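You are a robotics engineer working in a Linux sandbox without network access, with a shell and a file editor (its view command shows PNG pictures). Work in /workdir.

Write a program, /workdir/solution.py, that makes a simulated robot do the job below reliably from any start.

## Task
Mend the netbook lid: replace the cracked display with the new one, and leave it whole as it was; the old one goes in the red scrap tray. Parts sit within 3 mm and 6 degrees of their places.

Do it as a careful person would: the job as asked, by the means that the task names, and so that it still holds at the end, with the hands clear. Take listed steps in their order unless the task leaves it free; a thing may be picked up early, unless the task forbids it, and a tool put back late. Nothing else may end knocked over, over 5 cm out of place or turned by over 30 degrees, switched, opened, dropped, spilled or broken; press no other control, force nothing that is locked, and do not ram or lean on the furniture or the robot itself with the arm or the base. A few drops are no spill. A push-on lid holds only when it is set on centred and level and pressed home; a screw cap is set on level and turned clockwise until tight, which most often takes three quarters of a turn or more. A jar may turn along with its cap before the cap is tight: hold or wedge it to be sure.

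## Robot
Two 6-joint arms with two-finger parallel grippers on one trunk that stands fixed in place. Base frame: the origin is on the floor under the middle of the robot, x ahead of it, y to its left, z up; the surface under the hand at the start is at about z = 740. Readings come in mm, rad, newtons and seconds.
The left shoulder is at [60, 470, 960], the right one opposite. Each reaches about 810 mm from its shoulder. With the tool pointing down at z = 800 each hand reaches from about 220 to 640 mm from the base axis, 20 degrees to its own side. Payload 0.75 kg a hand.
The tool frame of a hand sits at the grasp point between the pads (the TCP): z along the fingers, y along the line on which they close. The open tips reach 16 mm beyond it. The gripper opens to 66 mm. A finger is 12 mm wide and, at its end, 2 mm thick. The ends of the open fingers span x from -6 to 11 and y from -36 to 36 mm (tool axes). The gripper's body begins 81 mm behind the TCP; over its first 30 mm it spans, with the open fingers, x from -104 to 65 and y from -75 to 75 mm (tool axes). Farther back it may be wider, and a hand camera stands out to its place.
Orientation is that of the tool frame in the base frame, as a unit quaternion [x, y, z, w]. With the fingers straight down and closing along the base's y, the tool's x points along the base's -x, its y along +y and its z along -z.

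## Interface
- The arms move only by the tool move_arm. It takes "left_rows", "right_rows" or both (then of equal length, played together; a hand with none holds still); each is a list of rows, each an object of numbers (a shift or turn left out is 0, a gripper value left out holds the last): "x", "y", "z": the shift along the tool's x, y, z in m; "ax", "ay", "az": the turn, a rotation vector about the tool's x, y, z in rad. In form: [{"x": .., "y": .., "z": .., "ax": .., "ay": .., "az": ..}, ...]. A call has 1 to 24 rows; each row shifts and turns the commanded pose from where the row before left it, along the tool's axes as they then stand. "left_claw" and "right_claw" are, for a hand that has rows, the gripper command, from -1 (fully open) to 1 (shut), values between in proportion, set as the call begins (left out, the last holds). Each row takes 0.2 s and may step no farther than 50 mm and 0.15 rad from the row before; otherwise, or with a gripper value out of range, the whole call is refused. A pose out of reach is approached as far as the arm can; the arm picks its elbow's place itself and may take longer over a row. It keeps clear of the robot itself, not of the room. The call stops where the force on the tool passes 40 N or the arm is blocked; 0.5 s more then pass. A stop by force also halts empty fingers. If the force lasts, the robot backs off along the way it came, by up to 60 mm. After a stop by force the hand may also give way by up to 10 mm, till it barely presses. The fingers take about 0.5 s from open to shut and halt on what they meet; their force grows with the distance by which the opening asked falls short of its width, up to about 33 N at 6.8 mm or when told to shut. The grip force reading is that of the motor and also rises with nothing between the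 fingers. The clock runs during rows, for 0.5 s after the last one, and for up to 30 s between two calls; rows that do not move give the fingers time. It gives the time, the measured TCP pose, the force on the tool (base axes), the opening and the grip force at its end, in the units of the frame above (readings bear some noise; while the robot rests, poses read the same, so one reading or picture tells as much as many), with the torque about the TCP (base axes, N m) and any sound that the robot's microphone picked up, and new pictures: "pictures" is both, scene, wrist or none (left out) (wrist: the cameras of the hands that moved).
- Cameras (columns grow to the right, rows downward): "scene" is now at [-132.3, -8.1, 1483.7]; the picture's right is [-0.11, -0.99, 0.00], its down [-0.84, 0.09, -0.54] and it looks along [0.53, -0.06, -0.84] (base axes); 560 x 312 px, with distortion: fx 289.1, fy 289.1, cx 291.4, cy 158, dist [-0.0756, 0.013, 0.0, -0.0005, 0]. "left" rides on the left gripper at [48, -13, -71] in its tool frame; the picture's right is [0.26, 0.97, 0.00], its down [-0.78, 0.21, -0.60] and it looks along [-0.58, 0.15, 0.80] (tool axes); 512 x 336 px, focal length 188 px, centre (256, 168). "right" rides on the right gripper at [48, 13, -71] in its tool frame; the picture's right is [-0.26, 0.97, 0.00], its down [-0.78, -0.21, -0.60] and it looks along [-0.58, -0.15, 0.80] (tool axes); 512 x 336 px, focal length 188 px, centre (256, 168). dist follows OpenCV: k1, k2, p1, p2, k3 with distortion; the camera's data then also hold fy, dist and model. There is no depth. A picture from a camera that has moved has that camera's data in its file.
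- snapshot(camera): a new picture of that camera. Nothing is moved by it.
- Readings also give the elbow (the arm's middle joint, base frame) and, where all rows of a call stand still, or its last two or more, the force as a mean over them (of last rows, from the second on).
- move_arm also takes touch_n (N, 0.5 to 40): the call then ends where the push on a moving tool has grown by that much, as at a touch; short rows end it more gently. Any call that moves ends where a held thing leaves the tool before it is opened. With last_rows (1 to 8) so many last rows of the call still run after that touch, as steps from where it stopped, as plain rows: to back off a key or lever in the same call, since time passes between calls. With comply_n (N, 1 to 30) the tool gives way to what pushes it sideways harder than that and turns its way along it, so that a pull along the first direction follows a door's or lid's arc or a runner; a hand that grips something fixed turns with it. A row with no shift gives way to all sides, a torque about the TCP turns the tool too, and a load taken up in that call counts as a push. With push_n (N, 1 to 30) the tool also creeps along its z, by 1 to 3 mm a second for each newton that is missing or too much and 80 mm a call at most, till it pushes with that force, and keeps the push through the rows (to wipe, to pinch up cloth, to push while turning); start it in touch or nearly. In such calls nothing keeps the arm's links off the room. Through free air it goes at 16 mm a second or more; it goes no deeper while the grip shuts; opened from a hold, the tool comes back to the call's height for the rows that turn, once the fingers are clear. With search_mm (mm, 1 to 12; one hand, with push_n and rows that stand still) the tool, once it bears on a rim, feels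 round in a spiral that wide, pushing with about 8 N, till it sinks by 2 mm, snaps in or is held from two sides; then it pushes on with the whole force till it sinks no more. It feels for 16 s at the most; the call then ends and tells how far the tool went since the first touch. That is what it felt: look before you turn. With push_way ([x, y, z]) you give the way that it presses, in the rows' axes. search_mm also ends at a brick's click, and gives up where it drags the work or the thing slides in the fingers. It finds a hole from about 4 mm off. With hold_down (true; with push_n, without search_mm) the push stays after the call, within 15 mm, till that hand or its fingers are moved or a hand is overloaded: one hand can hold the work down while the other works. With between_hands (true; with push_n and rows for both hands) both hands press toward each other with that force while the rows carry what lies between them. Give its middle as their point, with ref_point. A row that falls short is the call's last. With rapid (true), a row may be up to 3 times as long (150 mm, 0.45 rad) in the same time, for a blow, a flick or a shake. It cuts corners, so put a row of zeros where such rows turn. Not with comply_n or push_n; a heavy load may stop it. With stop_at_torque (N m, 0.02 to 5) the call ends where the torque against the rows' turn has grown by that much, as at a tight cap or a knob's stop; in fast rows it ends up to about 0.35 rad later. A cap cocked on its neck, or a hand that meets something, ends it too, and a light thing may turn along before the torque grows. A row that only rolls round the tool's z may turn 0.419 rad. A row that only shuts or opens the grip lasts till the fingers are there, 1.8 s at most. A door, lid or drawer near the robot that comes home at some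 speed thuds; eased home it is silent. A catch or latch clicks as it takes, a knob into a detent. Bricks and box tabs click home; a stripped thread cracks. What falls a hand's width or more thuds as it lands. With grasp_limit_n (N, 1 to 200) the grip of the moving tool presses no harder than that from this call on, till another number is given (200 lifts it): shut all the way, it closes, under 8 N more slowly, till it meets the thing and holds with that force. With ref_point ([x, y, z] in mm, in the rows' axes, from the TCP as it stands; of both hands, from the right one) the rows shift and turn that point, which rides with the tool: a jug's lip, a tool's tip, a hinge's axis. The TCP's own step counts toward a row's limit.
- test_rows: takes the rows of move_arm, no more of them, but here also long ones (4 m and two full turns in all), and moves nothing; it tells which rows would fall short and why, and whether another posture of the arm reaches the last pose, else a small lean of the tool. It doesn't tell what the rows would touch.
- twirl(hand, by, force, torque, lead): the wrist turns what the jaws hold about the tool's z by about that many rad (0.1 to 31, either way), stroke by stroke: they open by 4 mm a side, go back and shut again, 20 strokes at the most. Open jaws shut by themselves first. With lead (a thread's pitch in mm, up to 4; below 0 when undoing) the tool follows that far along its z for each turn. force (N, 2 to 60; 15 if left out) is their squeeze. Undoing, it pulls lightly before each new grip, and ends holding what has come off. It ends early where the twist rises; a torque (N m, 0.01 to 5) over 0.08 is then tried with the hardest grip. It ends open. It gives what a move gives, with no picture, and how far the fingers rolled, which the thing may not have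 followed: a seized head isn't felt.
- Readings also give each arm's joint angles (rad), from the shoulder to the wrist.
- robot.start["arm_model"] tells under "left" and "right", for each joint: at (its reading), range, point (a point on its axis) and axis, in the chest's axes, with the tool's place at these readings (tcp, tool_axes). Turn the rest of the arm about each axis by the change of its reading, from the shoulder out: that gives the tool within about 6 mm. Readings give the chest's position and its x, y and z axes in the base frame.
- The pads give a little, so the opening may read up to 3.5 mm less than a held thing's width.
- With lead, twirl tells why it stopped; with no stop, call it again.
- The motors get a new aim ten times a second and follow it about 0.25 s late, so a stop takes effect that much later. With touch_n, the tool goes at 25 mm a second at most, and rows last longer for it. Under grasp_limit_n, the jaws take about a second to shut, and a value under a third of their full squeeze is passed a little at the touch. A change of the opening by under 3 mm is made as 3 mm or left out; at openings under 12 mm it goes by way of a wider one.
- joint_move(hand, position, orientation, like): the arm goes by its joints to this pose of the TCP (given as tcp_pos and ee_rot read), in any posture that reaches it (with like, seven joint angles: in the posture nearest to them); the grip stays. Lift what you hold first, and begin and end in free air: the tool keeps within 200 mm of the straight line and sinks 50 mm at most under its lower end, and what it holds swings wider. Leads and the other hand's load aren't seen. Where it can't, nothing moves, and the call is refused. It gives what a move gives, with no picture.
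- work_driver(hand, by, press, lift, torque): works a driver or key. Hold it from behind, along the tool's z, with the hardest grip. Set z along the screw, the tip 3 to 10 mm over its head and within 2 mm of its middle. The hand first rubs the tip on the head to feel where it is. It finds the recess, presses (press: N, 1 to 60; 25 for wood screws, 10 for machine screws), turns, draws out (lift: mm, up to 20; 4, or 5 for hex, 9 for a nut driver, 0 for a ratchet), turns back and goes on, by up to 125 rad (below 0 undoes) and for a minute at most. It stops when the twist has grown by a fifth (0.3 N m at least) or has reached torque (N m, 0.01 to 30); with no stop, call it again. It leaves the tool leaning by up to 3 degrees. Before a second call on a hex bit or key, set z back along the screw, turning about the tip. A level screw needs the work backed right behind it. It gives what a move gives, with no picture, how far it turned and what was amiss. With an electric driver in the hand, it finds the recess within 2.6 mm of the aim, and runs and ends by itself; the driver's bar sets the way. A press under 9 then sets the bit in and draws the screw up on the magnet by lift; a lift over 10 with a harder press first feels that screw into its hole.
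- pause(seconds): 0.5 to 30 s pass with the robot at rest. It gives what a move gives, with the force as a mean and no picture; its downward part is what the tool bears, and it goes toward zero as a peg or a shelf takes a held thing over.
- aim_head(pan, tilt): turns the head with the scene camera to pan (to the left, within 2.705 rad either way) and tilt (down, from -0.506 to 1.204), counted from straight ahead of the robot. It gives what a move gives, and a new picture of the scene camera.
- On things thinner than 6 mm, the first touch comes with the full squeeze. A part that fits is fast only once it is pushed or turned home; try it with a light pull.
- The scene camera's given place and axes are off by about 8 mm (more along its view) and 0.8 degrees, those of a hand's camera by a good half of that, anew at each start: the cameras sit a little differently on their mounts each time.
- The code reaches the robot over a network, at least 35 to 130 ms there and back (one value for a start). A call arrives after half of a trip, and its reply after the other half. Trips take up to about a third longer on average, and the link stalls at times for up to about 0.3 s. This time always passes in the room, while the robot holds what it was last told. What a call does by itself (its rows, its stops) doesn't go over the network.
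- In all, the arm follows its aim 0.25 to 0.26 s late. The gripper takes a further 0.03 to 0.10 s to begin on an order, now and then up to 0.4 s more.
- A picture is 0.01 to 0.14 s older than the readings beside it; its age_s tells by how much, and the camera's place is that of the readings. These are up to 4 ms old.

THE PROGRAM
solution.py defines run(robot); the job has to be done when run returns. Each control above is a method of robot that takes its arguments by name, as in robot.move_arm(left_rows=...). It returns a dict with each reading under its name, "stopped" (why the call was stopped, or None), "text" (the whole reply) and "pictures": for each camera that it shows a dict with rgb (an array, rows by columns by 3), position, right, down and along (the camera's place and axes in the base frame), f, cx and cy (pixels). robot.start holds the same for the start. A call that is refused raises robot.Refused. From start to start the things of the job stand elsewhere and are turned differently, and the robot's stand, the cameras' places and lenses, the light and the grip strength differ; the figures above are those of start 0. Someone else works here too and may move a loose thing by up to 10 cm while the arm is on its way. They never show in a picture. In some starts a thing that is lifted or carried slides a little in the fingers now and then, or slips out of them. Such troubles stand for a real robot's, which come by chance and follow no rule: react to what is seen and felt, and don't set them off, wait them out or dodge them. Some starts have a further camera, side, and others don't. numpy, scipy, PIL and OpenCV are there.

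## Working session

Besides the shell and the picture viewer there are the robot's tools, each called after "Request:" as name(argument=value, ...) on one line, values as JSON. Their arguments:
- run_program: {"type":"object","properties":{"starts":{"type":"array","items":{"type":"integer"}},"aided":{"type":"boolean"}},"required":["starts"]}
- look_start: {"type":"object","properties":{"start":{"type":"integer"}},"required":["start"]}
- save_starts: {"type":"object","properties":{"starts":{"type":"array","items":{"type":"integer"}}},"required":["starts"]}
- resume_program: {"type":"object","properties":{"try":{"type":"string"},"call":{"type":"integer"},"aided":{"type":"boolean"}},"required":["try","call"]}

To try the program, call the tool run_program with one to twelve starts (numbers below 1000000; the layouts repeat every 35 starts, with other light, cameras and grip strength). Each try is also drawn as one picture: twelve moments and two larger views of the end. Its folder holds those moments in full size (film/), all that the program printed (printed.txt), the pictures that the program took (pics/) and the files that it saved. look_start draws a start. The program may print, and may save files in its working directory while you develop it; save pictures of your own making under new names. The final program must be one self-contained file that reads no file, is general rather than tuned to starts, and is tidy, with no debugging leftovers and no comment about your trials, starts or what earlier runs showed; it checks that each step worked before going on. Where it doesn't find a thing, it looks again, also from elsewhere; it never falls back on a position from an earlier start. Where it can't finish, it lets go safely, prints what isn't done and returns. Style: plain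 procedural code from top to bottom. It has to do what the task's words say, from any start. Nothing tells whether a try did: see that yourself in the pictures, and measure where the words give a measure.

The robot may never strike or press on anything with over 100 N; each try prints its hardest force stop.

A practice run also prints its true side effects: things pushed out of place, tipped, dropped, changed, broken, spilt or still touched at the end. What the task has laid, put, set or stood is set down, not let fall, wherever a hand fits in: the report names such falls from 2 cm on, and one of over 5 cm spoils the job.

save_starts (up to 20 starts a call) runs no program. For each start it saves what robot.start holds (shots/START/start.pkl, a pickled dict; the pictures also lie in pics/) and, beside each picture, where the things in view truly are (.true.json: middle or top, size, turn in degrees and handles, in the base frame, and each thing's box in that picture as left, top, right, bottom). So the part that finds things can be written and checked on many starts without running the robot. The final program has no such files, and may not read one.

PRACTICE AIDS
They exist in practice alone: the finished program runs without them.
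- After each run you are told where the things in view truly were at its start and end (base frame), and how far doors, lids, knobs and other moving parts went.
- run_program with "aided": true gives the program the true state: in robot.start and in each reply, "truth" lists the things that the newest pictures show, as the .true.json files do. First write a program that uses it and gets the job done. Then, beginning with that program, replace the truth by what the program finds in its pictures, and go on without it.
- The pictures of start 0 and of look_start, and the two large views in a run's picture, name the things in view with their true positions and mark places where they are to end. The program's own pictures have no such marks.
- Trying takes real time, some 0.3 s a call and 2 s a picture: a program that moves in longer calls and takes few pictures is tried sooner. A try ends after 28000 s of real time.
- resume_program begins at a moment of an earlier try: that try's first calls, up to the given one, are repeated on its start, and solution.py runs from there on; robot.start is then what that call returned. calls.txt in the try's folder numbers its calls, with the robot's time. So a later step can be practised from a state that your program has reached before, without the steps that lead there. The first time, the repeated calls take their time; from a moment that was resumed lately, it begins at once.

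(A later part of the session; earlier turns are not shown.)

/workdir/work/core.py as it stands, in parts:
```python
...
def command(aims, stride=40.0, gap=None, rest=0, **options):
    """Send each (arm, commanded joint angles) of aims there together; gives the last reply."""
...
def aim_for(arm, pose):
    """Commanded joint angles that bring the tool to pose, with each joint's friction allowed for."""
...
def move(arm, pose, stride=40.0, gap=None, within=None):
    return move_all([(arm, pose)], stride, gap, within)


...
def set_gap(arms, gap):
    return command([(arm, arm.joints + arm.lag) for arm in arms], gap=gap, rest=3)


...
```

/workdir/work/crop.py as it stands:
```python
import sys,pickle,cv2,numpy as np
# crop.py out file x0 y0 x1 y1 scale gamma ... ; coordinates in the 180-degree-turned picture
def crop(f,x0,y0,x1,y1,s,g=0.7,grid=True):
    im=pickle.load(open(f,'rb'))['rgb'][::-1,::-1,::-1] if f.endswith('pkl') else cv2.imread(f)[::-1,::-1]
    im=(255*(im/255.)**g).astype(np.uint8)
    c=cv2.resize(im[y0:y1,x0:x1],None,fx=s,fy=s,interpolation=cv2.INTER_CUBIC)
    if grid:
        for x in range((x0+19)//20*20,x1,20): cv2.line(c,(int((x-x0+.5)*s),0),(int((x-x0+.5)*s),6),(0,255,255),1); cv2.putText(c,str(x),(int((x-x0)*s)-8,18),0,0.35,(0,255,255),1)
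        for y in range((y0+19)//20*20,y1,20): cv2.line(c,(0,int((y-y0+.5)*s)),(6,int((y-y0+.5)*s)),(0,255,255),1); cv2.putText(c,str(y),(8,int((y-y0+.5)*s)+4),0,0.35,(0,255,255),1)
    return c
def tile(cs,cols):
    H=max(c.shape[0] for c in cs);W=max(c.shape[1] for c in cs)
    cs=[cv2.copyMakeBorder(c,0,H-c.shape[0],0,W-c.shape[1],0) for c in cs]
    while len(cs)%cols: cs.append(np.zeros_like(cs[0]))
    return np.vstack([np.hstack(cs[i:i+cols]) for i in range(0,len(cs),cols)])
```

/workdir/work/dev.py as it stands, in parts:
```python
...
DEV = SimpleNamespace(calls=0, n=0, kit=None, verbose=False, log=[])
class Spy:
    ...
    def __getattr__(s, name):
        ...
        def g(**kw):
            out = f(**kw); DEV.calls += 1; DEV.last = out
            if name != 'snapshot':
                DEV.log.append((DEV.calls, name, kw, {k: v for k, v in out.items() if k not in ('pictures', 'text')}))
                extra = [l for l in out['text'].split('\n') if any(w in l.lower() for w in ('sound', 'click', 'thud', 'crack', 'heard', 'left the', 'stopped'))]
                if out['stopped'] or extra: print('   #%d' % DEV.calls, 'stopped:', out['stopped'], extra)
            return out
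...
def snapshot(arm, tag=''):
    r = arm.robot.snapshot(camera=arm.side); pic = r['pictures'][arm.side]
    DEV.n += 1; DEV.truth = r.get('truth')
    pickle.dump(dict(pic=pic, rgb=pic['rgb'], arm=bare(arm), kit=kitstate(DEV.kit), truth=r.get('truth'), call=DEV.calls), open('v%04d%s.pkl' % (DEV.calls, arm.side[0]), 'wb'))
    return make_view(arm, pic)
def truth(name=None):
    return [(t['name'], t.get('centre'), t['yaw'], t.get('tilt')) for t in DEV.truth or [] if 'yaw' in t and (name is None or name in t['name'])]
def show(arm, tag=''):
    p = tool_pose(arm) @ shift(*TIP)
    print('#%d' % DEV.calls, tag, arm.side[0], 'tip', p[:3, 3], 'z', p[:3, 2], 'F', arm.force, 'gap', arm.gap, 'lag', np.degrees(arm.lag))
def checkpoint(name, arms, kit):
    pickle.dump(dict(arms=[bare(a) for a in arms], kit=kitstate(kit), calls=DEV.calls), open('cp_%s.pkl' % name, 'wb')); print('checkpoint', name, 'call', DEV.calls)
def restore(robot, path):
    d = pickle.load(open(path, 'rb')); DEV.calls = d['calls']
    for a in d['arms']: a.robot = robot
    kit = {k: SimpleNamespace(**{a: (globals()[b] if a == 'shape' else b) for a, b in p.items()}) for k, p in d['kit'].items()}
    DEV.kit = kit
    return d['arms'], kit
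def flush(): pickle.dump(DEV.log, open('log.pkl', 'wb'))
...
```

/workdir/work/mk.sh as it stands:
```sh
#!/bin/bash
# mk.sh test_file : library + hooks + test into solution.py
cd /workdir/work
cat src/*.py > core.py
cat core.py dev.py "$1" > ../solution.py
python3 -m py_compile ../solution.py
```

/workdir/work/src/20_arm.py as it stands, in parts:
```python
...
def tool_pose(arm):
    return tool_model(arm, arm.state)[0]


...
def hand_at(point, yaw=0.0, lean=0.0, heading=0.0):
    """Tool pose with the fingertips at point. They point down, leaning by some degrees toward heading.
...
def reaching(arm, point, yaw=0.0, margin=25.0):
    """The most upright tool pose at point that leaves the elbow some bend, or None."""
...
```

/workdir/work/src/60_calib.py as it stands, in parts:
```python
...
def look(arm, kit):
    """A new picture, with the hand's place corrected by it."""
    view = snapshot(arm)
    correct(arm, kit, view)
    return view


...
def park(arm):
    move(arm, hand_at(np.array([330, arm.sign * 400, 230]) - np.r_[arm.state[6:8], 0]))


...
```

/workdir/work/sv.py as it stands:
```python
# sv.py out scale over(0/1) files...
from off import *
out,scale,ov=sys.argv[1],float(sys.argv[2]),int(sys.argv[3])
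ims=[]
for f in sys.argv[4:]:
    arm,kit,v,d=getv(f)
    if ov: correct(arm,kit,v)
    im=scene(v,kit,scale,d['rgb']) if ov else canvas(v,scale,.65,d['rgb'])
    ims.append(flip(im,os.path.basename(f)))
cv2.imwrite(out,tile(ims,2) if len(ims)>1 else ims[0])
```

View /workdir/work/a.png

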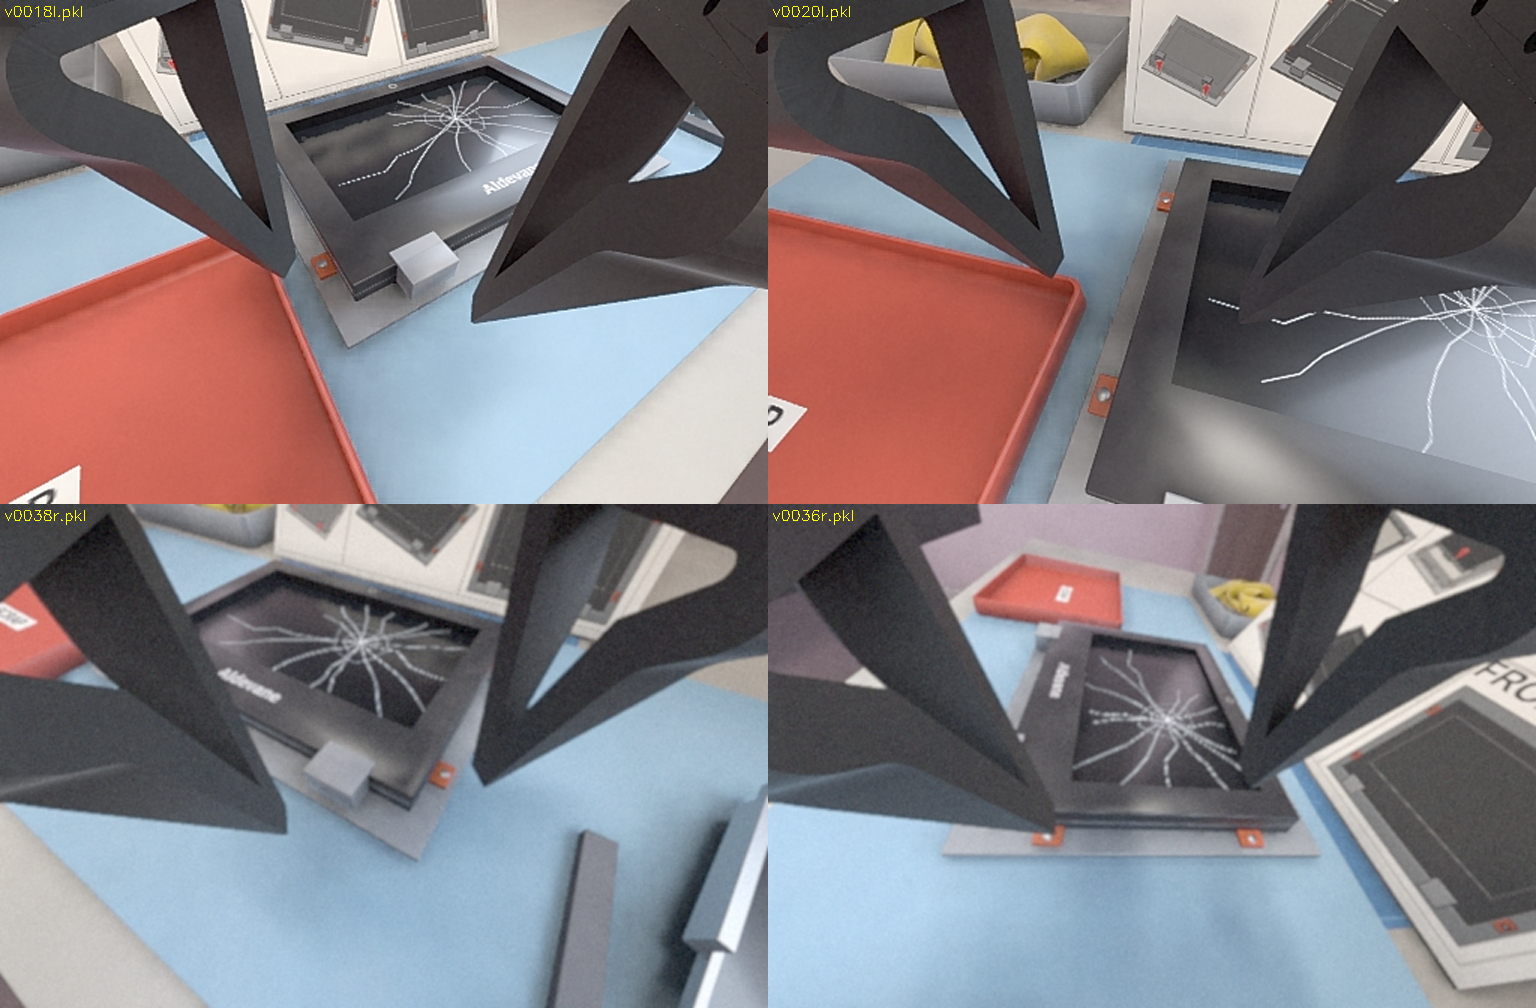

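```bash
cd /workdir/work; cat > t3.py <<'E'
def run(robot):
    robot = Spy(robot); DEV.verbose = True
    arms, kit = restore(robot, '/workdir/runs/009_start0/cp_cal.pkl')
    for arm, name in zip(arms, ('left cover', 'right cover')):
        s = arm.sign
        at = lambda z, x=-103, y=92: hand_at((x, y * s, z))
        move(arm, at(70), gap=44); look(arm, kit)
        move(arm, at(35), within=1.0); look(arm, kit); move(arm, at(35), within=1.0); show(arm)
        move(arm, at(16), stride=8, within=1.2); show(arm); look(arm, kit)
        r = set_gap([arm], 0); show(arm, 'shut'); print(r['text']); look(arm, kit)
        kit[name].fast = False
        for z in range(18, 60, 3):
            r = command([(arm, aim_for(arm, at(z)))], 5, rest=2); show(arm, z)
            if tool_pose(arm)[2, 3] - 16 > 35: break
        look(arm, kit); print(truth('cover'))
        move(arm, at(50)); move(arm, at(50, -160, 80)); look(arm, kit)
        move(arm, at(14, -160, 80), stride=10, within=1.5); show(arm)
        r = command([(arm, aim_for(arm, at(-2, -160, 80)))], 2, touch_n=5); show(arm, 'down'); print(r['text'])
        set_gap([arm], 44); show(arm, 'open'); 
        move(arm, at(45, -160, 80), stride=10); show(arm); look(arm, kit); print(truth('cover'))
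        kit[name].pose = None
        move(arm, at(45, -110, 92), gap=66); look(arm, kit)
        move(arm, hand_at((-95, 110 * s, 40), -70 * s)); look(arm, kit)
        move(arm, hand_at((-95, 150 * s, 100)))
        park(arm)
    checkpoint('covers', arms, kit)
    flush()
E
./mk.sh t3.py; head -50 ../runs/009_start0/calls.txt | tail -14 | cut -c1-150
```

```text
37 54.5 s move_arm
38 54.5 s snapshot
39 56.8 s move_arm
40 56.9 s snapshot
41 59.5 s move_arm
42 62.1 s move_arm
43 63.1 s move_arm
44 64.1 s move_arm
45 65.1 s move_arm
46 66.1 s move_arm
47 67.1 s move_arm
48 68.1 s move_arm
49 69.1 s move_arm
50 70.1 s move_arm
```

Request:
resume_program(try="009_start0", call=41, aided=true)

```text
start 0: the program ran to its end; ended at 160 s after 87 calls; force stops 0; side effects: none; picture: runs/010_start0/film.png
truly, at the start (base frame, mm): new display middle [402.0, -381.0, 759.0], turned -109.0 degrees; black bezel middle [493.0, 0.0, 764.0], turned -90.0 degrees; grey hinge cover middle [396.0, 92.0, 764.0], turned -90.0 degrees; grey hinge cover middle [396.0, -92.0, 764.0], turned -90.0 degrees; cracked display middle [497.0, 0.0, 760.0], turned -90.0 degrees; lid scrap top [386.0, 300.0, 749.0], turned -90.0 degrees; blue kit board middle [458.0, 0.0, 746.0], turned -90.0 degrees; netbook lid middle [493.0, 0.0, 757.0], turned -90.0 degrees; red scrap tray middle [386.0, 300.0, 756.0], turned -90.0 degrees
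truly, at the end (base frame, mm): new display middle [402.0, -381.0, 759.0], turned -109.0 degrees; black bezel middle [493.0, 0.0, 764.0], turned -90.0 degrees; grey hinge cover middle [340.0, 80.0, 754.0], turned -88.0 degrees; grey hinge cover middle [339.0, -81.0, 754.0], turned -90.0 degrees; cracked display middle [497.0, 0.0, 760.0], turned -90.0 degrees; lid scrap top [386.0, 300.0, 749.0], turned -90.0 degrees; red scrap tray middle [386.0, 300.0, 756.0], turned -90.0 degrees
[-102.73  -91.73   38.69] z [-0.01 -0.01 -1.  ] F [ 0.2  0.  -3.9] gap 29.2 lag [-0.12 -1.52  0.44  0.01 -0.48  0.17]
   #110 correct r 0.8 [-0.12 -0.01 -0.23] [-0.    0.01  0.02]
[('grey hinge cover', [340.0, 80.0, 754.0], -88.0, 0), ('grey hinge cover', [396.0, -91.0, 787.0], -90.0, 1)]
   #113 correct r 0.76 [ 0.26 -0.29 -0.31] [-0.13 -0.02  0.05]
#118  r tip [-159.74  -80.33   13.36] z [-0. -0. -1.] F [ 3.8  4.2 -2.7] gap 29.2 lag [ 0.24 -0.68  0.45 -0.05 -0.03  0.3 ]
   #119 stopped: stopped in row 13 (right hand): the force on the tool changed by as much as was asked; the commanded pose now lies on the row's line, as far along as the tool got ["stopped in row 13 (right hand): the force on the tool changed by as much as was asked; the commanded pose now lies on the row's line, as far along as the tool got"]
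#119 down r tip [-160.2   -80.74    5.45] z [ 0.  0. -1.] F [-0.6 -0.4  0.4] gap 29.2 lag [0. 0. 0. 0. 0. 0.]
t: 146.7
left_tcp_pos: [329.7, 396.7, 994.1]
left_ee_rot: [-0.024, 0.999, -0.032, -0.005]
left_contact_force: [1.5, -0.1, 0.3]
left_ft_torque: [0.03, 0.04, 0.04]
left_finger_gap: 66.1
left_gripper_force: 0.0
left_joint angles: [0.218, -0.239, 0.0, 2.054, 0.068, 1.321, 0.248]
left_elbow: [46.9, 473.0, 1265.9]
right_tcp_pos: [335.5, -77.7, 764.7]
right_ee_rot: [-0.006, 1.0, 0.002, 0.008]
right_contact_force: [-0.6, -0.4, 0.4]
right_ft_torque: [0.07, -0.04, 0.02]
right_finger_gap: 29.2
right_gripper_force: 32.7
right_joint angles: [0.963, 0.709, 0.0, 1.525, -0.014, 0.897, 0.958]
right_elbow: [197.1, -273.1, 1149.2]
right joints allow a turn about the tool's z of: [2.094, -4.014]
chest position: [-0.0, -0.1, 960.2]
chest axes: [[1.0, 0.0, 0.0], [0.0, 1.0, 0.0], [0.0, 0.0, 1.0]]
head pan, tilt: [-0.108, 1.004]
stopped in row 13 (right hand): the force on the tool changed by as much as was asked; the commanded pose now lies on the row's line, as far along as the tool got
#120 open r tip [-161.82  -83.31    5.92] z [-0.   -0.01 -1.  ] F [-1.7 -2.3  0.7] gap 44.1 lag [ 0.02  0.    0.1   0.01 -1.   -0.23]
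#121  r tip [-161.27  -81.81   43.52] z [-0.01 -0.02 -1.  ] F [ 0.3 -0.4 -2.2] gap 44.1 lag [ 0.1  -0.68  0.18  0.03 -0.22 -0.3 ]
   #122 correct r 0.9 [ 0.3  -0.09 -0.42] [-0.05  0.03  0.1 ]
[('grey hinge cover', [340.0, 80.0, 754.0], -88.0, 0), ('grey hinge cover', [339.0, -81.0, 754.0], -90.0, 0)]
   #124 correct r 0.84 [ 0.01  0.06 -0.21] [ 0.01 -0.03 -0.01]
   #126 correct r 0.87 [0.71 0.   0.35] [-0.02  0.11 -0.01]
checkpoint covers call 128
```

```bash
cd /workdir/runs/010_start0; grep -v "^left_\|^right_\|^chest\|^head\|^right joints\|^left joints" printed.txt | head -60 | cut -c1-220; ls *.pkl
```

```text
   #43 correct l 0.96 [-0.41  0.37 -0.69] [ 0.14 -0.   -0.06]
   #50 correct l 0.94 [ 0.3   0.52 -0.38] [0.26 0.08 0.01]
#53  l tip [-103.15   92.05   34.61] z [ 0. -0. -1.] F [ 3.  -4.3 -0.7] gap 43.9 lag [-0.19 -0.07  0.32  0.02  0.2  -0.1 ]
#57  l tip [-103.29   92.31   15.01] z [-0. -0. -1.] F [ 3.9 -5.4 -3.4] gap 43.9 lag [ 0.04 -0.68  0.31 -0.05  0.22 -0.23]
   #58 correct l 0.95 [0.39 0.1  0.07] [ 0.22  0.   -0.07]
   #59 stopped: None ['heard: pop']
#59 shut l tip [-103.21   92.45   15.27] z [-0.  0. -1.] F [ 2.  -3.5  0.5] gap 29.2 lag [ 0.04 -0.65  0.29 -0.11  0.19 -0.12]
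t: 78.1
heard: pop
   #60 correct l 0.9 [ 0.09  0.02 -0.04] [0.04 0.   0.01]
   #61 stopped: None ['heard: snap']
#61 18 l tip [-103.15   92.49   15.56] z [-0.  0. -1.] F [ 5.8 -7.  -5.4] gap 29.2 lag [ 0.03 -0.98  0.49  0.11  0.24  0.29]
#62 21 l tip [-103.27   92.51   15.68] z [-0.  0. -1.] F [  4.2  -4.9 -11.2] gap 29.2 lag [ 0.02 -1.31  0.28  0.11  0.58  0.06]
   #63 stopped: None ['heard: pop']
#63 24 l tip [-103.02   92.56   22.76] z [-0.  0. -1.] F [ 0.5 -1.3 -3.2] gap 29.2 lag [ 0.03 -0.87  0.07  0.11  0.12 -0.34]
#64 27 l tip [-102.34   91.34   27.55] z [ 0. -0. -1.] F [ 3.  -3.1 -2.6] gap 29.2 lag [ 0.12 -0.67  0.15  0.08  0.29 -0.31]
#65 30 l tip [-103.15   92.59   30.48] z [-0.  0. -1.] F [ 2.1 -1.9 -3.1] gap 29.2 lag [ 0.1  -0.6   0.11  0.06  0.09 -0.28]
#66 33 l tip [-103.     92.48   34.57] z [ 0.  0. -1.] F [ 0.8 -0.2 -3.6] gap 29.2 lag [ 0.17 -0.46 -0.54  0.09  0.09 -0.08]
#67 36 l tip [-103.     92.59   36.68] z [-0.  0. -1.] F [ 0.4  0.3 -2.5] gap 29.2 lag [ 0.16 -0.58 -0.5   0.1   0.1   0.28]
   #68 correct l 0.9 [-0.15  0.02 -0.55] [0.04 0.01 0.03]
[('grey hinge cover', [396.0, 92.0, 785.0], -90.0, 0), ('grey hinge cover', [396.0, -92.0, 764.0], -90.0, 0)]
   #71 correct l 0.79 [ 0.3   0.59 -0.64] [ 0.22  0.03 -0.  ]
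#73  l tip [-160.58   80.51   13.08] z [-0.01  0.   -1.  ] F [-2.5  3.9  1.1] gap 29.2 lag [-0.19  0.41 -0.15 -0.05 -0.22  0.04]
   #74 stopped: stopped in row 9 (left hand): the force on the tool changed by as much as was asked; the commanded pose now lies on the row's line, as far along as the tool got ["stopped in row 9 (left hand): the force o
#74 down l tip [-159.8    79.25    5.46] z [-0.  0. -1.] F [-1.   0.9  2.4] gap 29.2 lag [0. 0. 0. 0. 0. 0.]
t: 94.5
stopped in row 9 (left hand): the force on the tool changed by as much as was asked; the commanded pose now lies on the row's line, as far along as the tool got
#75 open l tip [-159.8    79.25    5.46] z [-0.  0. -1.] F [ 0.2 -0.4 -0.8] gap 44.1 lag [0. 0. 0. 0. 0. 0.]
#76  l tip [-160.1    81.21   41.65] z [-0.    0.01 -1.  ] F [ 1.1 -0.1 -3.3] gap 44.1 lag [ 0.23 -0.68 -0.37  0.01  0.16  0.04]
   #77 correct l 0.92 [ 0.29  0.71 -0.62] [0.18 0.05 0.03]
[('grey hinge cover', [340.0, 80.0, 754.0], -88.0, 0), ('grey hinge cover', [396.0, -92.0, 764.0], -90.0, 0)]
   #79 correct l 0.93 [ 0.    0.02 -0.15] [ 0.08 -0.04 -0.04]
   #81 correct l 0.94 [0.28 0.32 0.09] [0.13 0.11 0.05]
   #85 correct r 0.96 [ 0.05  0.42 -0.81] [-0.08 -0.01 -0.  ]
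   #92 correct r 0.91 [ 0.26 -0.   -0.17] [-0.1  0.1 -0. ]
#95  r tip [-103.06  -92.73   35.33] z [ 0. -0. -1.] F [-2.6 -3.   0.3] gap 43.9 lag [-0.02  0.68 -0.45  0.05  0.22 -0.3 ]
#97  r tip [-103.1   -91.34   15.84] z [-0. -0. -1.] F [-5.3 -5.1  1.1] gap 43.9 lag [-0.21  0.4   0.06 -0.03 -0.22  0.09]
   #98 correct r 0.93 [ 0.    0.25 -0.4 ] [-0.1   0.1   0.05]
#99 shut r tip [-103.06  -91.79   15.06] z [-0.01 -0.01 -1.  ] F [-2.3 -2.8  6. ] gap 29.2 lag [-0.19  0.29  0.18  0.09 -0.45  0.09]
t: 123.8
   #100 correct r 0.93 [ 0.06 -0.12  0.22] [-0.01 -0.03 -0.04]
#101 18 r tip [-103.12  -91.88   15.31] z [-0.01 -0.01 -1.  ] F [ 3.6  2.7 -0.7] gap 29.2 lag [-0.18 -1.33  1.12  0.01 -0.78  0.1 ]
#102 21 r tip [-103.2   -91.86   15.39] z [-0.01 -0.01 -1.  ] F [ 4.5  4.3 -4.4] gap 29.2 lag [-0.11 -1.59  0.98 -0.08 -0.31  0.1 ]
   #103 stopped: None ['heard: pop']
#103 24 r tip [-103.6   -92.34   18.85] z [-0. -0. -1.] F [ 3.6  2.8 -4.9] gap 29.2 lag [-0.1  -1.36  0.63 -0.09  0.35  0.11]
#104 27 r tip [-103.75  -92.48   21.1 ] z [-0.01 -0.01 -1.  ] F [ 4.5  3.3 -6.1] gap 29.2 lag [-0.09 -1.51  0.75 -0.09  0.22  0.12]
#105 30 r tip [-103.79  -92.6    24.42] z [-0.01 -0.01 -1.  ] F [ 3.9  4.4 -3.4] gap 29.2 lag [-0.09 -1.44  0.69 -0.09  0.22  0.13]
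#106 33 r tip [-104.92  -94.08   28.25] z [-0.01 -0.01 -1.  ] F [ 2.7  3.1 -2.4] gap 29.2 lag [-0.05 -1.31  0.61 -0.09 -0.26  0.14]
#107 36 r tip [-104.48  -92.62   30.95] z [-0.01 -0.01 -1.  ] F [ 2.7  2.7 -2. ] gap 29.2 lag [-0.   -1.31  0.54 -0.22 -0.23  0.16]
#108 39 r tip [-105.36  -93.57   33.57] z [-0.01 -0.01 -1.  ] F [ 0.6  0.9 -2.3] gap 29.2 lag [-0.09 -1.3   0.27 -0.22  0.02  0.17]
#109 42 r tip [-102.73  -91.73   38.69] z [-0.01 -0.01 -1.  ] F [ 0.2  0.  -3.9] gap 29.2 lag [-0.12 -1.52  0.44  0.01 -0.48  0.17]
   #110 correct r 0.8 [-0.12 -0.01 -0.23] [-0.    0.01  0.02]
[('grey hinge cover', [340.0, 80.0, 754.0], -88.0, 0), ('grey hinge cover', [396.0, -91.0, 787.0], -90.0, 1)]
   #113 correct r 0.76 [ 0.26 -0.29 -0.31] [-0.13 -0.02  0.05]
#118  r tip [-159.74  -80.33   13.36] z [-0. -0. -1.] F [ 3.8  4.2 -2.7] gap 29.2 lag [ 0.24 -0.68  0.45 -0.05 -0.03  0.3 ]
   #119 stopped: stopped in row 13 (right hand): the force on the tool changed by as much as was asked; the commanded pose now lies on the row's line, as far along as the tool got ["stopped in row 13 (right hand): the fo
#119 down r tip [-160.2   -80.74    5.45] z [ 0.  0. -1.] F [-0.6 -0.4  0.4] gap 29.2 lag [0. 0. 0. 0. 0. 0.]
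t: 146.7
stopped in row 13 (right hand): the force on the tool changed by as much as was asked; the commanded pose now lies on the row's line, as far along as the tool got
#120 open r tip [-161.82  -83.31    5.92] z [-0.   -0.01 -1.  ] F [-1.7 -2.3  0.7] gap 44.1 lag [ 0.02  0.    0.1   0.01 -1.   -0.23]
cp_covers.pkl
log.pkl
v0043l.pkl
v0050l.pkl
v0058l.pkl
v0060l.pkl
v0068l.pkl
v0071l.pkl
v0077l.pkl
v0079l.pkl
v0081l.pkl
v0085r.pkl
v0092r.pkl
v0098r.pkl
v0100r.pkl
v0110r.pkl
v0113r.pkl
v0122r.pkl
v0124r.pkl
v0126r.pkl
```

```bash
cd /workdir/work; python3 - <<'E'
from crop import *
R='../runs/010_start0/'
cv2.imwrite('a.png',tile([crop(R+f,110,110,330,300,3) for f in ['v0050l.pkl','v0060l.pkl','v0068l.pkl','v0079l.pkl','v0081l.pkl','v0077l.pkl']],3))
E
```

```text
(no output)
```

View /workdir/work/a.png

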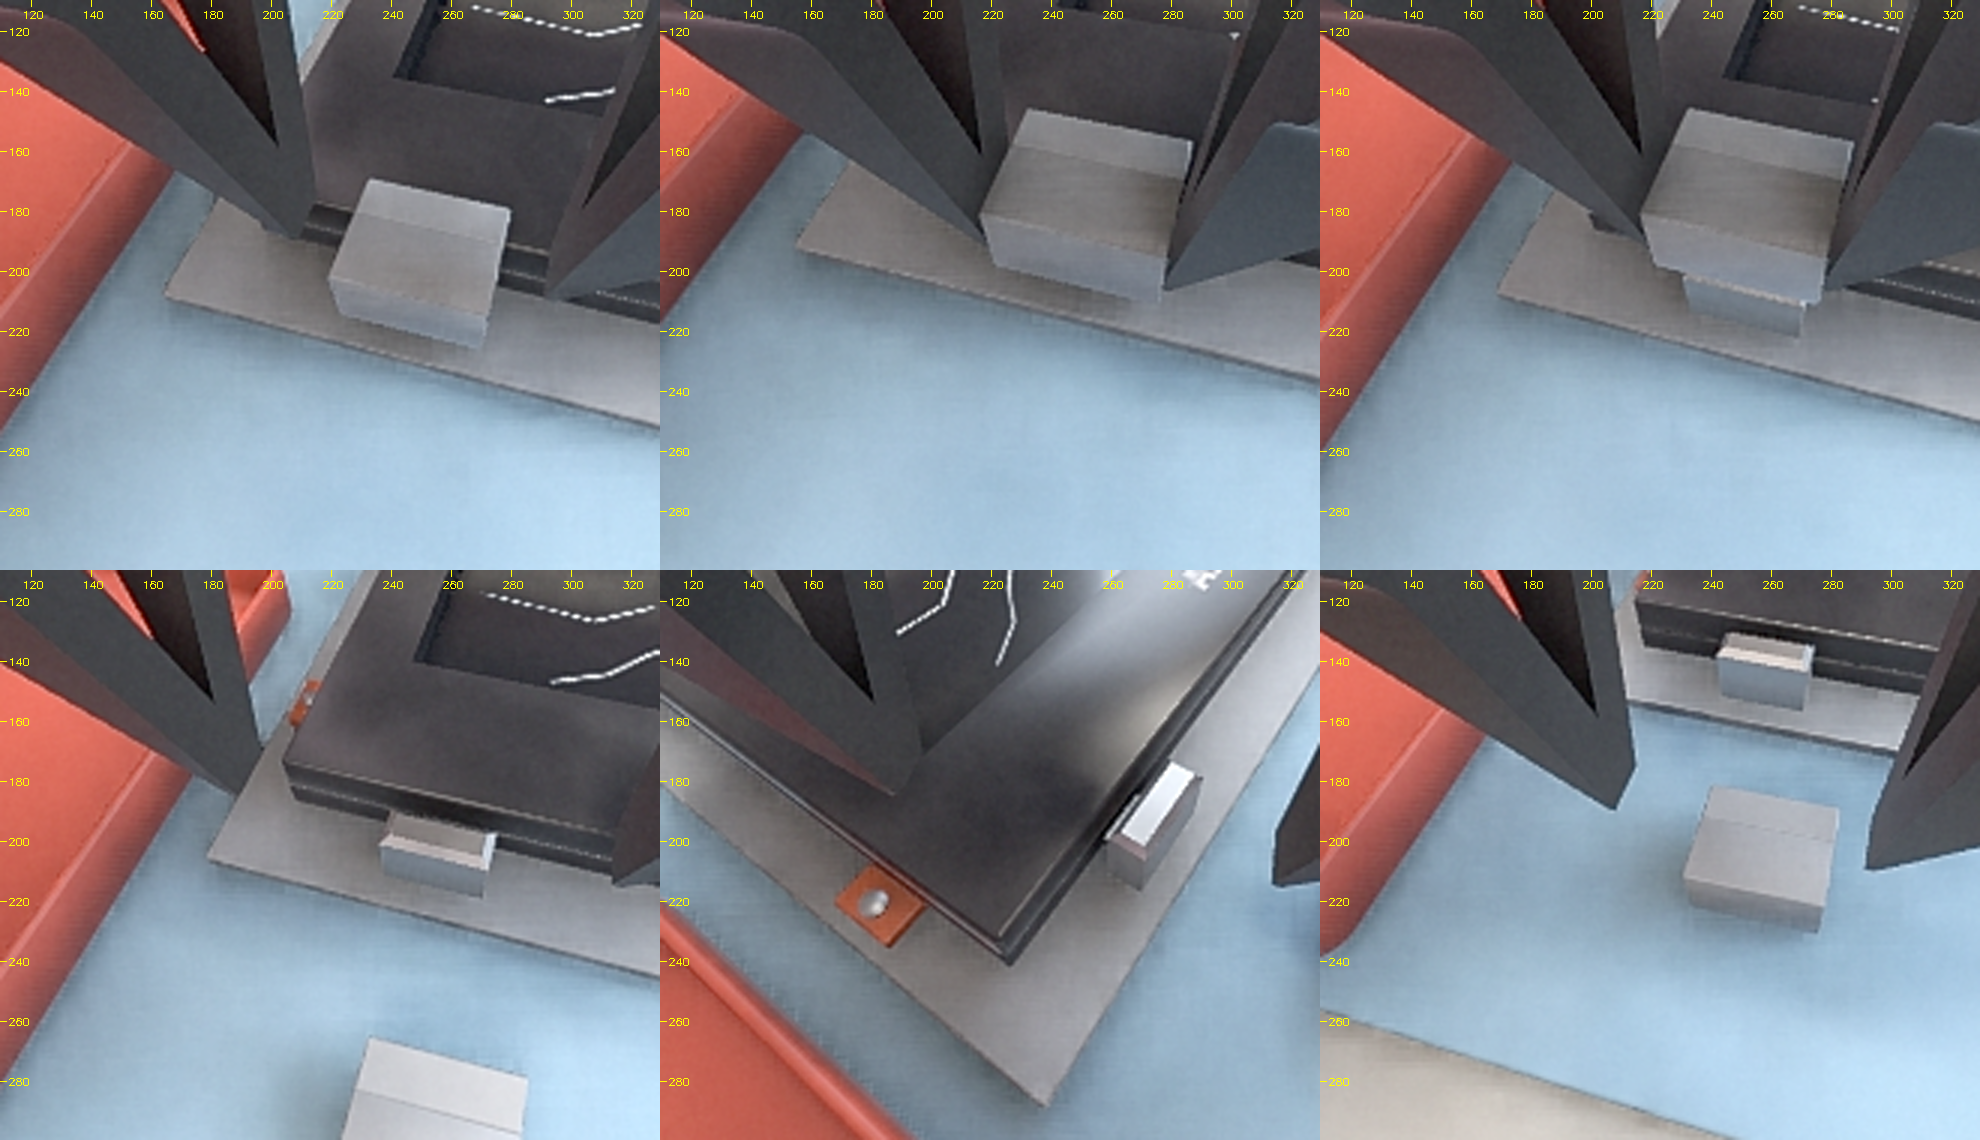

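```bash
cd /workdir/work; cat >> dev.py <<'E'
def tr(name): return [(t[1], t[2], t[3]) for t in truth(name)]
E
sed -i "s/if out\['stopped'\] or extra: print('   #%d' % DEV.calls, 'stopped:', out\['stopped'\], extra)/extra = [l for l in extra if l != out['stopped']]\n                if out['stopped'] or extra: print('   #%d' % DEV.calls, (out['stopped'] or '')[:110], extra)/" dev.py
cat > t4.py <<'E'
def run(robot):
    robot = Spy(robot)
    arms, kit = restore(robot, '/workdir/runs/010_start0/cp_covers.pkl')
    arm = arms[0]; s = 1
    at = lambda z, x=-3, y=122.4: hand_at((x, y * s, z))
    move(arm, at(70), gap=34); look(arm, kit)
    move(arm, at(32), within=1.2); look(arm, kit); move(arm, at(32), within=1.0); show(arm)
    command([(arm, aim_for(arm, at(5)))], 2, touch_n=5); show(arm, 'down')
    move(arm, at(18), stride=8, within=1.0); show(arm); look(arm, kit)
    r = set_gap([arm], 0); show(arm, 'shut'); look(arm, kit)
    kit['bezel'].fast = False
    for z in range(21, 70, 4):
        r = command([(arm, aim_for(arm, at(z)))], 5, rest=2); show(arm, z); snapshot(arm); print('      ', tr('bezel'), tr('cracked'))
        if tool_pose(arm)[2, 3] - 16 > 50: break
    print({k: v for k, v in r.items() if k not in ('text', 'pictures', 'truth') and not k.startswith(('left', 'right', 'chest'))})
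    flush()
E
./mk.sh t4.py
```

```text
(no output)
```

Request:
resume_program(try="010_start0", call=128, aided=true)

```text
start 0: the program ran to its end; ended at 197 s after 41 calls; force stops 0; side effects: lid bezel is still touched; picture: runs/011_start0/film.png
truly, at the start (base frame, mm): new display middle [402.0, -381.0, 759.0], turned -109.0 degrees; black bezel middle [493.0, 0.0, 764.0], turned -90.0 degrees; grey hinge cover middle [396.0, 92.0, 764.0], turned -90.0 degrees; grey hinge cover middle [396.0, -92.0, 764.0], turned -90.0 degrees; cracked display middle [497.0, 0.0, 760.0], turned -90.0 degrees; lid scrap top [386.0, 300.0, 749.0], turned -90.0 degrees; blue kit board middle [458.0, 0.0, 746.0], turned -90.0 degrees; netbook lid middle [493.0, 0.0, 757.0], turned -90.0 degrees; red scrap tray middle [386.0, 300.0, 756.0], turned -90.0 degrees
truly, at the end (base frame, mm): new display middle [402.0, -381.0, 759.0], turned -109.0 degrees; white video plug middle [418.0, 0.0, 761.0], turned -90.0 degrees; black bezel middle [492.0, 0.0, 798.0], turned -90.0 degrees; grey hinge cover middle [340.0, 80.0, 754.0], turned -88.0 degrees; grey hinge cover middle [339.0, -81.0, 754.0], turned -90.0 degrees; cracked display middle [497.0, 0.0, 760.0], turned -90.0 degrees; lid scrap top [386.0, 300.0, 749.0], turned -90.0 degrees; netbook lid middle [493.0, 0.0, 757.0], turned -90.0 degrees; blue kit board middle [458.0, 0.0, 746.0], turned -90.0 degrees; red scrap tray middle [386.0, 300.0, 756.0], turned -90.0 degrees; lid leaflet middle [744.0, -9.0, 873.0], turned -89.0 degrees; grey tray middle [738.0, 375.0, 760.0], turned -90.0 degrees; yellow cloth middle [746.0, 396.0, 763.0], its own corners [[767.0, 285.0, 745.0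], [777.0, 399.0, 745.0], [667.0, 472.0, 745.0], [801.0, 364.0, 745.0]], 21% lying open
#141  l tip [ -2.86 121.89  31.49] z [ 0. -0. -1.] F [ 3.8 -2.4 -0.5] gap 34.0 lag [ 0.19 -0.08  0.38  0.05  0.01 -0.26]
   #142 stopped in row 9 (left hand): the force on the tool changed by as much as was asked; the commanded pose now li []
#142 down l tip [ -3.33 122.05  22.64] z [ 0.01 -0.   -1.  ] F [ 3.9 -2.3 -0.5] gap 34.0 lag [0. 0. 0. 0. 0. 0.]
#148  l tip [ -2.2  122.45  18.8 ] z [ 0. -0. -1.] F [-3.   1.6 -0.3] gap 34.0 lag [ 0.16  0.68 -0.45  0.05  0.22 -0.18]
#150 shut l tip [ -1.91 122.48  19.34] z [ 0.  0. -1.] F [ 0.3 -0.9  2.4] gap 20.0 lag [ 0.15  0.69 -0.46  0.16  0.21 -0.18]
#152 21 l tip [ -2.07 122.61  19.5 ] z [ 0.  0. -1.] F [ 7.9 -5.3 -6.2] gap 20.0 lag [ 0.23 -0.88  0.54  0.14  0.43  0.19]
       [([493.0, 0.0, 764.0], -90.0, 0)] [([497.0, 0.0, 760.0], -90.0, 0)]
   #154  ['heard: pop']
#154 25 l tip [ -3.48 122.96  23.65] z [-0.  0. -1.] F [ 6.1 -4.6 -2.8] gap 20.0 lag [ 0.23 -0.72  0.11  0.03  0.35 -0.03]
       [([492.0, 1.0, 768.0], -90.0, 0)] [([497.0, 0.0, 760.0], -90.0, 0)]
#156 29 l tip [ -3.79 123.07  27.41] z [-0.01  0.   -1.  ] F [-0.6  0.1 -2.8] gap 20.0 lag [ 0.17 -0.96 -0.22 -0.03 -0.16 -0.55]
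       [([492.0, 0.0, 772.0], -90.0, 1)] [([497.0, 0.0, 760.0], -90.0, 0)]
#158 33 l tip [ -4.24 123.36  30.74] z [-0.  0. -1.] F [ 7.2 -6.  -2. ] gap 20.0 lag [ 0.12 -0.68 -0.01 -0.04  0.5  -0.32]
       [([491.0, 1.0, 775.0], -90.0, 0)] [([497.0, 0.0, 760.0], -90.0, 0)]
#160 37 l tip [ -3.38 122.62  35.98] z [-0.  0. -1.] F [ 3.5 -2.  -3.3] gap 20.0 lag [ 0.07 -0.94 -0.14 -0.04 -0.13 -0.23]
       [([492.0, 0.0, 781.0], -90.0, 1)] [([497.0, 0.0, 760.0], -90.0, 0)]
#162 41 l tip [ -4.27 123.42  39.06] z [-0.  0. -1.] F [ 7.  -6.1 -2.7] gap 20.0 lag [ 0.02 -0.62 -0.06 -0.03  0.49 -0.19]
       [([491.0, 1.0, 784.0], -90.0, 0)] [([497.0, 0.0, 760.0], -90.0, 0)]
#164 45 l tip [ -3.28 122.53  45.29] z [-0.  0. -1.] F [ 3.2 -2.9 -2.3] gap 20.0 lag [ 0.01 -0.61 -0.52 -0.02  0.19 -0.18]
       [([492.0, 0.0, 790.0], -90.0, 0)] [([497.0, 0.0, 760.0], -90.0, 0)]
#166 49 l tip [ -3.57 122.97  48.09] z [-0.  0. -1.] F [ 1.5 -1.4 -3. ] gap 20.0 lag [-0.02 -0.74 -0.52 -0.    0.16 -0.17]
       [([492.0, 0.0, 794.0], -90.0, 0)] [([497.0, 0.0, 760.0], -90.0, 0)]
#168 53 l tip [ -3.11 122.75  52.62] z [ 0. -0. -1.] F [ 2.4 -2.3 -2.6] gap 20.0 lag [ 0.03 -0.61 -0.66  0.02  0.39 -0.17]
       [([492.0, 0.0, 798.0], -90.0, 0)] [([497.0, 0.0, 760.0], -90.0, 0)]
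{'stopped': None, 't': 196.7, 'head pan, tilt': [-0.108, 1.004]}
```

```bash
cd /workdir/work; cat > t4.py <<'E'
def run(robot):
    robot = Spy(robot)
    arms, kit = restore(robot, '/workdir/runs/010_start0/cp_covers.pkl')
    arm = arms[0]; s = 1
    at = lambda z, x=-3, y=122.4: hand_at((x, y * s, z))
    move(arm, hand_at((-120, 600, 230))); snapshot(arm)
    move(arm, at(70), gap=34); look(arm, kit)
    move(arm, at(32), within=1.2); look(arm, kit)
    move(arm, at(18), stride=8, within=1.0); show(arm)
    r = set_gap([arm], 0); show(arm, 'shut')
    kit['bezel'].pose = None
    move(arm, at(45), stride=4); move(arm, at(90)); snapshot(arm)
    move(arm, at(90, -80, 710)); snapshot(arm)
    move(arm, at(12, -80, 710), stride=15); show(arm)
    command([(arm, aim_for(arm, at(-12, -80, 710)))], 2, touch_n=8); show(arm, 'down')
    set_gap([arm], 34); move(arm, at(40, -80, 710), stride=10); move(arm, at(150, -140, 600), gap=66); snapshot(arm); print(tr('bezel'))
    for p, yaw, lean in (((-75, 0, 45), 0, 0), ((-90, 10, 35), -45, 0), ((-75, 0, 35), -90, 0), ((-60, 0, 30), -135, 0), ((-105, 0, 25), 0, 25),
                         ((0, 120, 60), 0, 0), ((0, 110, 35), -90, 0), ((-50, 120, 35), -45, 0), ((50, 120, 35), -120, 0), ((0, 60, 130), -60, 0)):
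        pose = hand_at(p, yaw, lean) if lean else reaching(arm, p, yaw)
        if pose is None: print('no', p); continue
        move(arm, hand_at((-80, 100, 100), yaw)) if lean or p == (-75, 0, 45) else None
        move(arm, pose); v = look(arm, kit); print(DEV.calls, round(v.share, 2))
    move(arm, hand_at((-80, 100, 100), -45)); park(arm)
    checkpoint('open', arms, kit)
    print([t for t in DEV.truth if 'plug' in t['name'] or 'crack' in t['name'] or 'lid' in t['name']])
    flush()
E
./mk.sh t4.py
```

```text
(no output)
```

Request:
resume_program(try="010_start0", call=128, aided=true)

```text
start 0: the program ran to its end; ended at 232 s after 52 calls; force stops 0; side effects: none; picture: runs/012_start0/film.png
truly, at the start (base frame, mm): new display middle [402.0, -381.0, 759.0], turned -109.0 degrees; black bezel middle [493.0, 0.0, 764.0], turned -90.0 degrees; grey hinge cover middle [396.0, 92.0, 764.0], turned -90.0 degrees; grey hinge cover middle [396.0, -92.0, 764.0], turned -90.0 degrees; cracked display middle [497.0, 0.0, 760.0], turned -90.0 degrees; lid scrap top [386.0, 300.0, 749.0], turned -90.0 degrees; blue kit board middle [458.0, 0.0, 746.0], turned -90.0 degrees; netbook lid middle [493.0, 0.0, 757.0], turned -90.0 degrees; red scrap tray middle [386.0, 300.0, 756.0], turned -90.0 degrees
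truly, at the end (base frame, mm): new display middle [402.0, -381.0, 759.0], turned -109.0 degrees; white video plug middle [418.0, 0.0, 761.0], turned -90.0 degrees; black bezel middle [421.0, 586.0, 745.0], turned -90.0 degrees; grey hinge cover middle [340.0, 80.0, 754.0], turned -88.0 degrees; grey hinge cover middle [339.0, -81.0, 754.0], turned -90.0 degrees; cracked display middle [497.0, 0.0, 760.0], turned -90.0 degrees; lid scrap top [386.0, 300.0, 749.0], turned -90.0 degrees; red scrap tray middle [386.0, 300.0, 756.0], turned -90.0 degrees
#144  l tip [ -2.81 122.46  17.49] z [-0. -0. -1.] F [ 3.6 -2.1 -1.9] gap 34.0 lag [ 0.18 -0.68  0.45 -0.05 -0.22  0.3 ]
#145 shut l tip [ -2.75 122.86  17.67] z [-0.  0. -1.] F [ 5.4 -3.  -0.2] gap 20.0 lag [ 0.18 -0.64  0.42  0.06 -0.26  0.3 ]
   #146  ['heard: pop']
#151  l tip [-80.93 709.33   7.8 ] z [-0. -0. -1.] F [1.  0.7 1.3] gap 20.0 lag [-0.17  0.2   0.3  -0.05  0.22  0.3 ]
   #152 stopped in row 8 (left hand): the force on the tool changed by as much as was asked; the commanded pose now li []
#152 down l tip [-81.32 709.13  -3.63] z [-0. -0. -1.] F [1.  0.4 2.4] gap 20.0 lag [0. 0. 0. 0. 0. 0.]
[([421.0, 586.0, 745.0], -90.0, 0)]
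159 0.86
161 0.78
163 0.9
165 0.74
   #168 correct l 0.58 [-0.41  0.06  0.66] [-0.01 -0.03  0.04]
168 0.58
170 0.97
172 0.89
174 0.99
176 0.73
178 0.99
checkpoint open call 180
[{'name': 'white video plug', 'centre': [418.0, 0.0, 761.0], 'size': [24.0, 17.0, 10.0], 'yaw': -90.0, 'tilt': 0, 'foot_top_z': [756.0, 767.0]}, {'name': 'cracked display', 'centre': [497.0, 0.0, 760.0], 'size': [247.0, 150.0, 13.0], 'yaw': -90.0, 'tilt': 0, 'foot_top_z': [754.0, 767.0], 'handles': [[500.0, 121.0, 763.0], [501.0, -120.0, 763.0]]}, {'name': 'lid scrap', 'top': [386.0, 300.0, 749.0], 'size': [266.0, 176.0], 'yaw': -90.0}, {'name': 'netbook lid', 'centre': [493.0, 0.0, 757.0], 'size': [296.0, 226.0, 24.0], 'yaw': -90.0, 'tilt': 0, 'foot_top_z': [745.0, 769.0]}, {'name': 'lid leaflet', 'centre': [744.0, -9.0, 873.0], 'size': [420.0, 193.0, 265.0], 'yaw': -89.0, 'tilt': 0, 'foot_top_z': [740.0, 1005.0]}]
```

```bash
cd /workdir/work; R=../runs/012_start0; ls $R/*.pkl | tr '\n' ' '; python3 sv.py a.png 1.7 0 $R/v0178l.pkl $R/v0159l.pkl $R/v0170l.pkl $R/v0172l.pkl $R/v0157l.pkl $R/v0176l.pkl 2>&1 | tail -1
```

```text
../runs/012_start0/cp_open.pkl ../runs/012_start0/log.pkl ../runs/012_start0/v0130l.pkl ../runs/012_start0/v0132l.pkl ../runs/012_start0/v0139l.pkl ../runs/012_start0/v0148l.pkl ../runs/012_start0/v0150l.pkl ../runs/012_start0/v0156l.pkl ../runs/012_start0/v0159l.pkl ../runs/012_start0/v0161l.pkl ../runs/012_start0/v0163l.pkl ../runs/012_start0/v0165l.pkl ../runs/012_start0/v0168l.pkl ../runs/012_start0/v0170l.pkl ../runs/012_start0/v0172l.pkl ../runs/012_start0/v0174l.pkl ../runs/012_start0/v0176l.pkl ../runs/012_start0/v0178l.pkl FileNotFoundError: [Errno 2] No such file or directory: '../runs/012_start0/v0157l.pkl'
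```

```bash
cd /workdir/work; R=../runs/012_start0; python3 sv.py a.png 1.7 0 $R/v0178l.pkl $R/v0159l.pkl $R/v0170l.pkl $R/v0172l.pkl $R/v0156l.pkl $R/v0176l.pkl 2>&1 | tail -1
```

```text
(no output)
```

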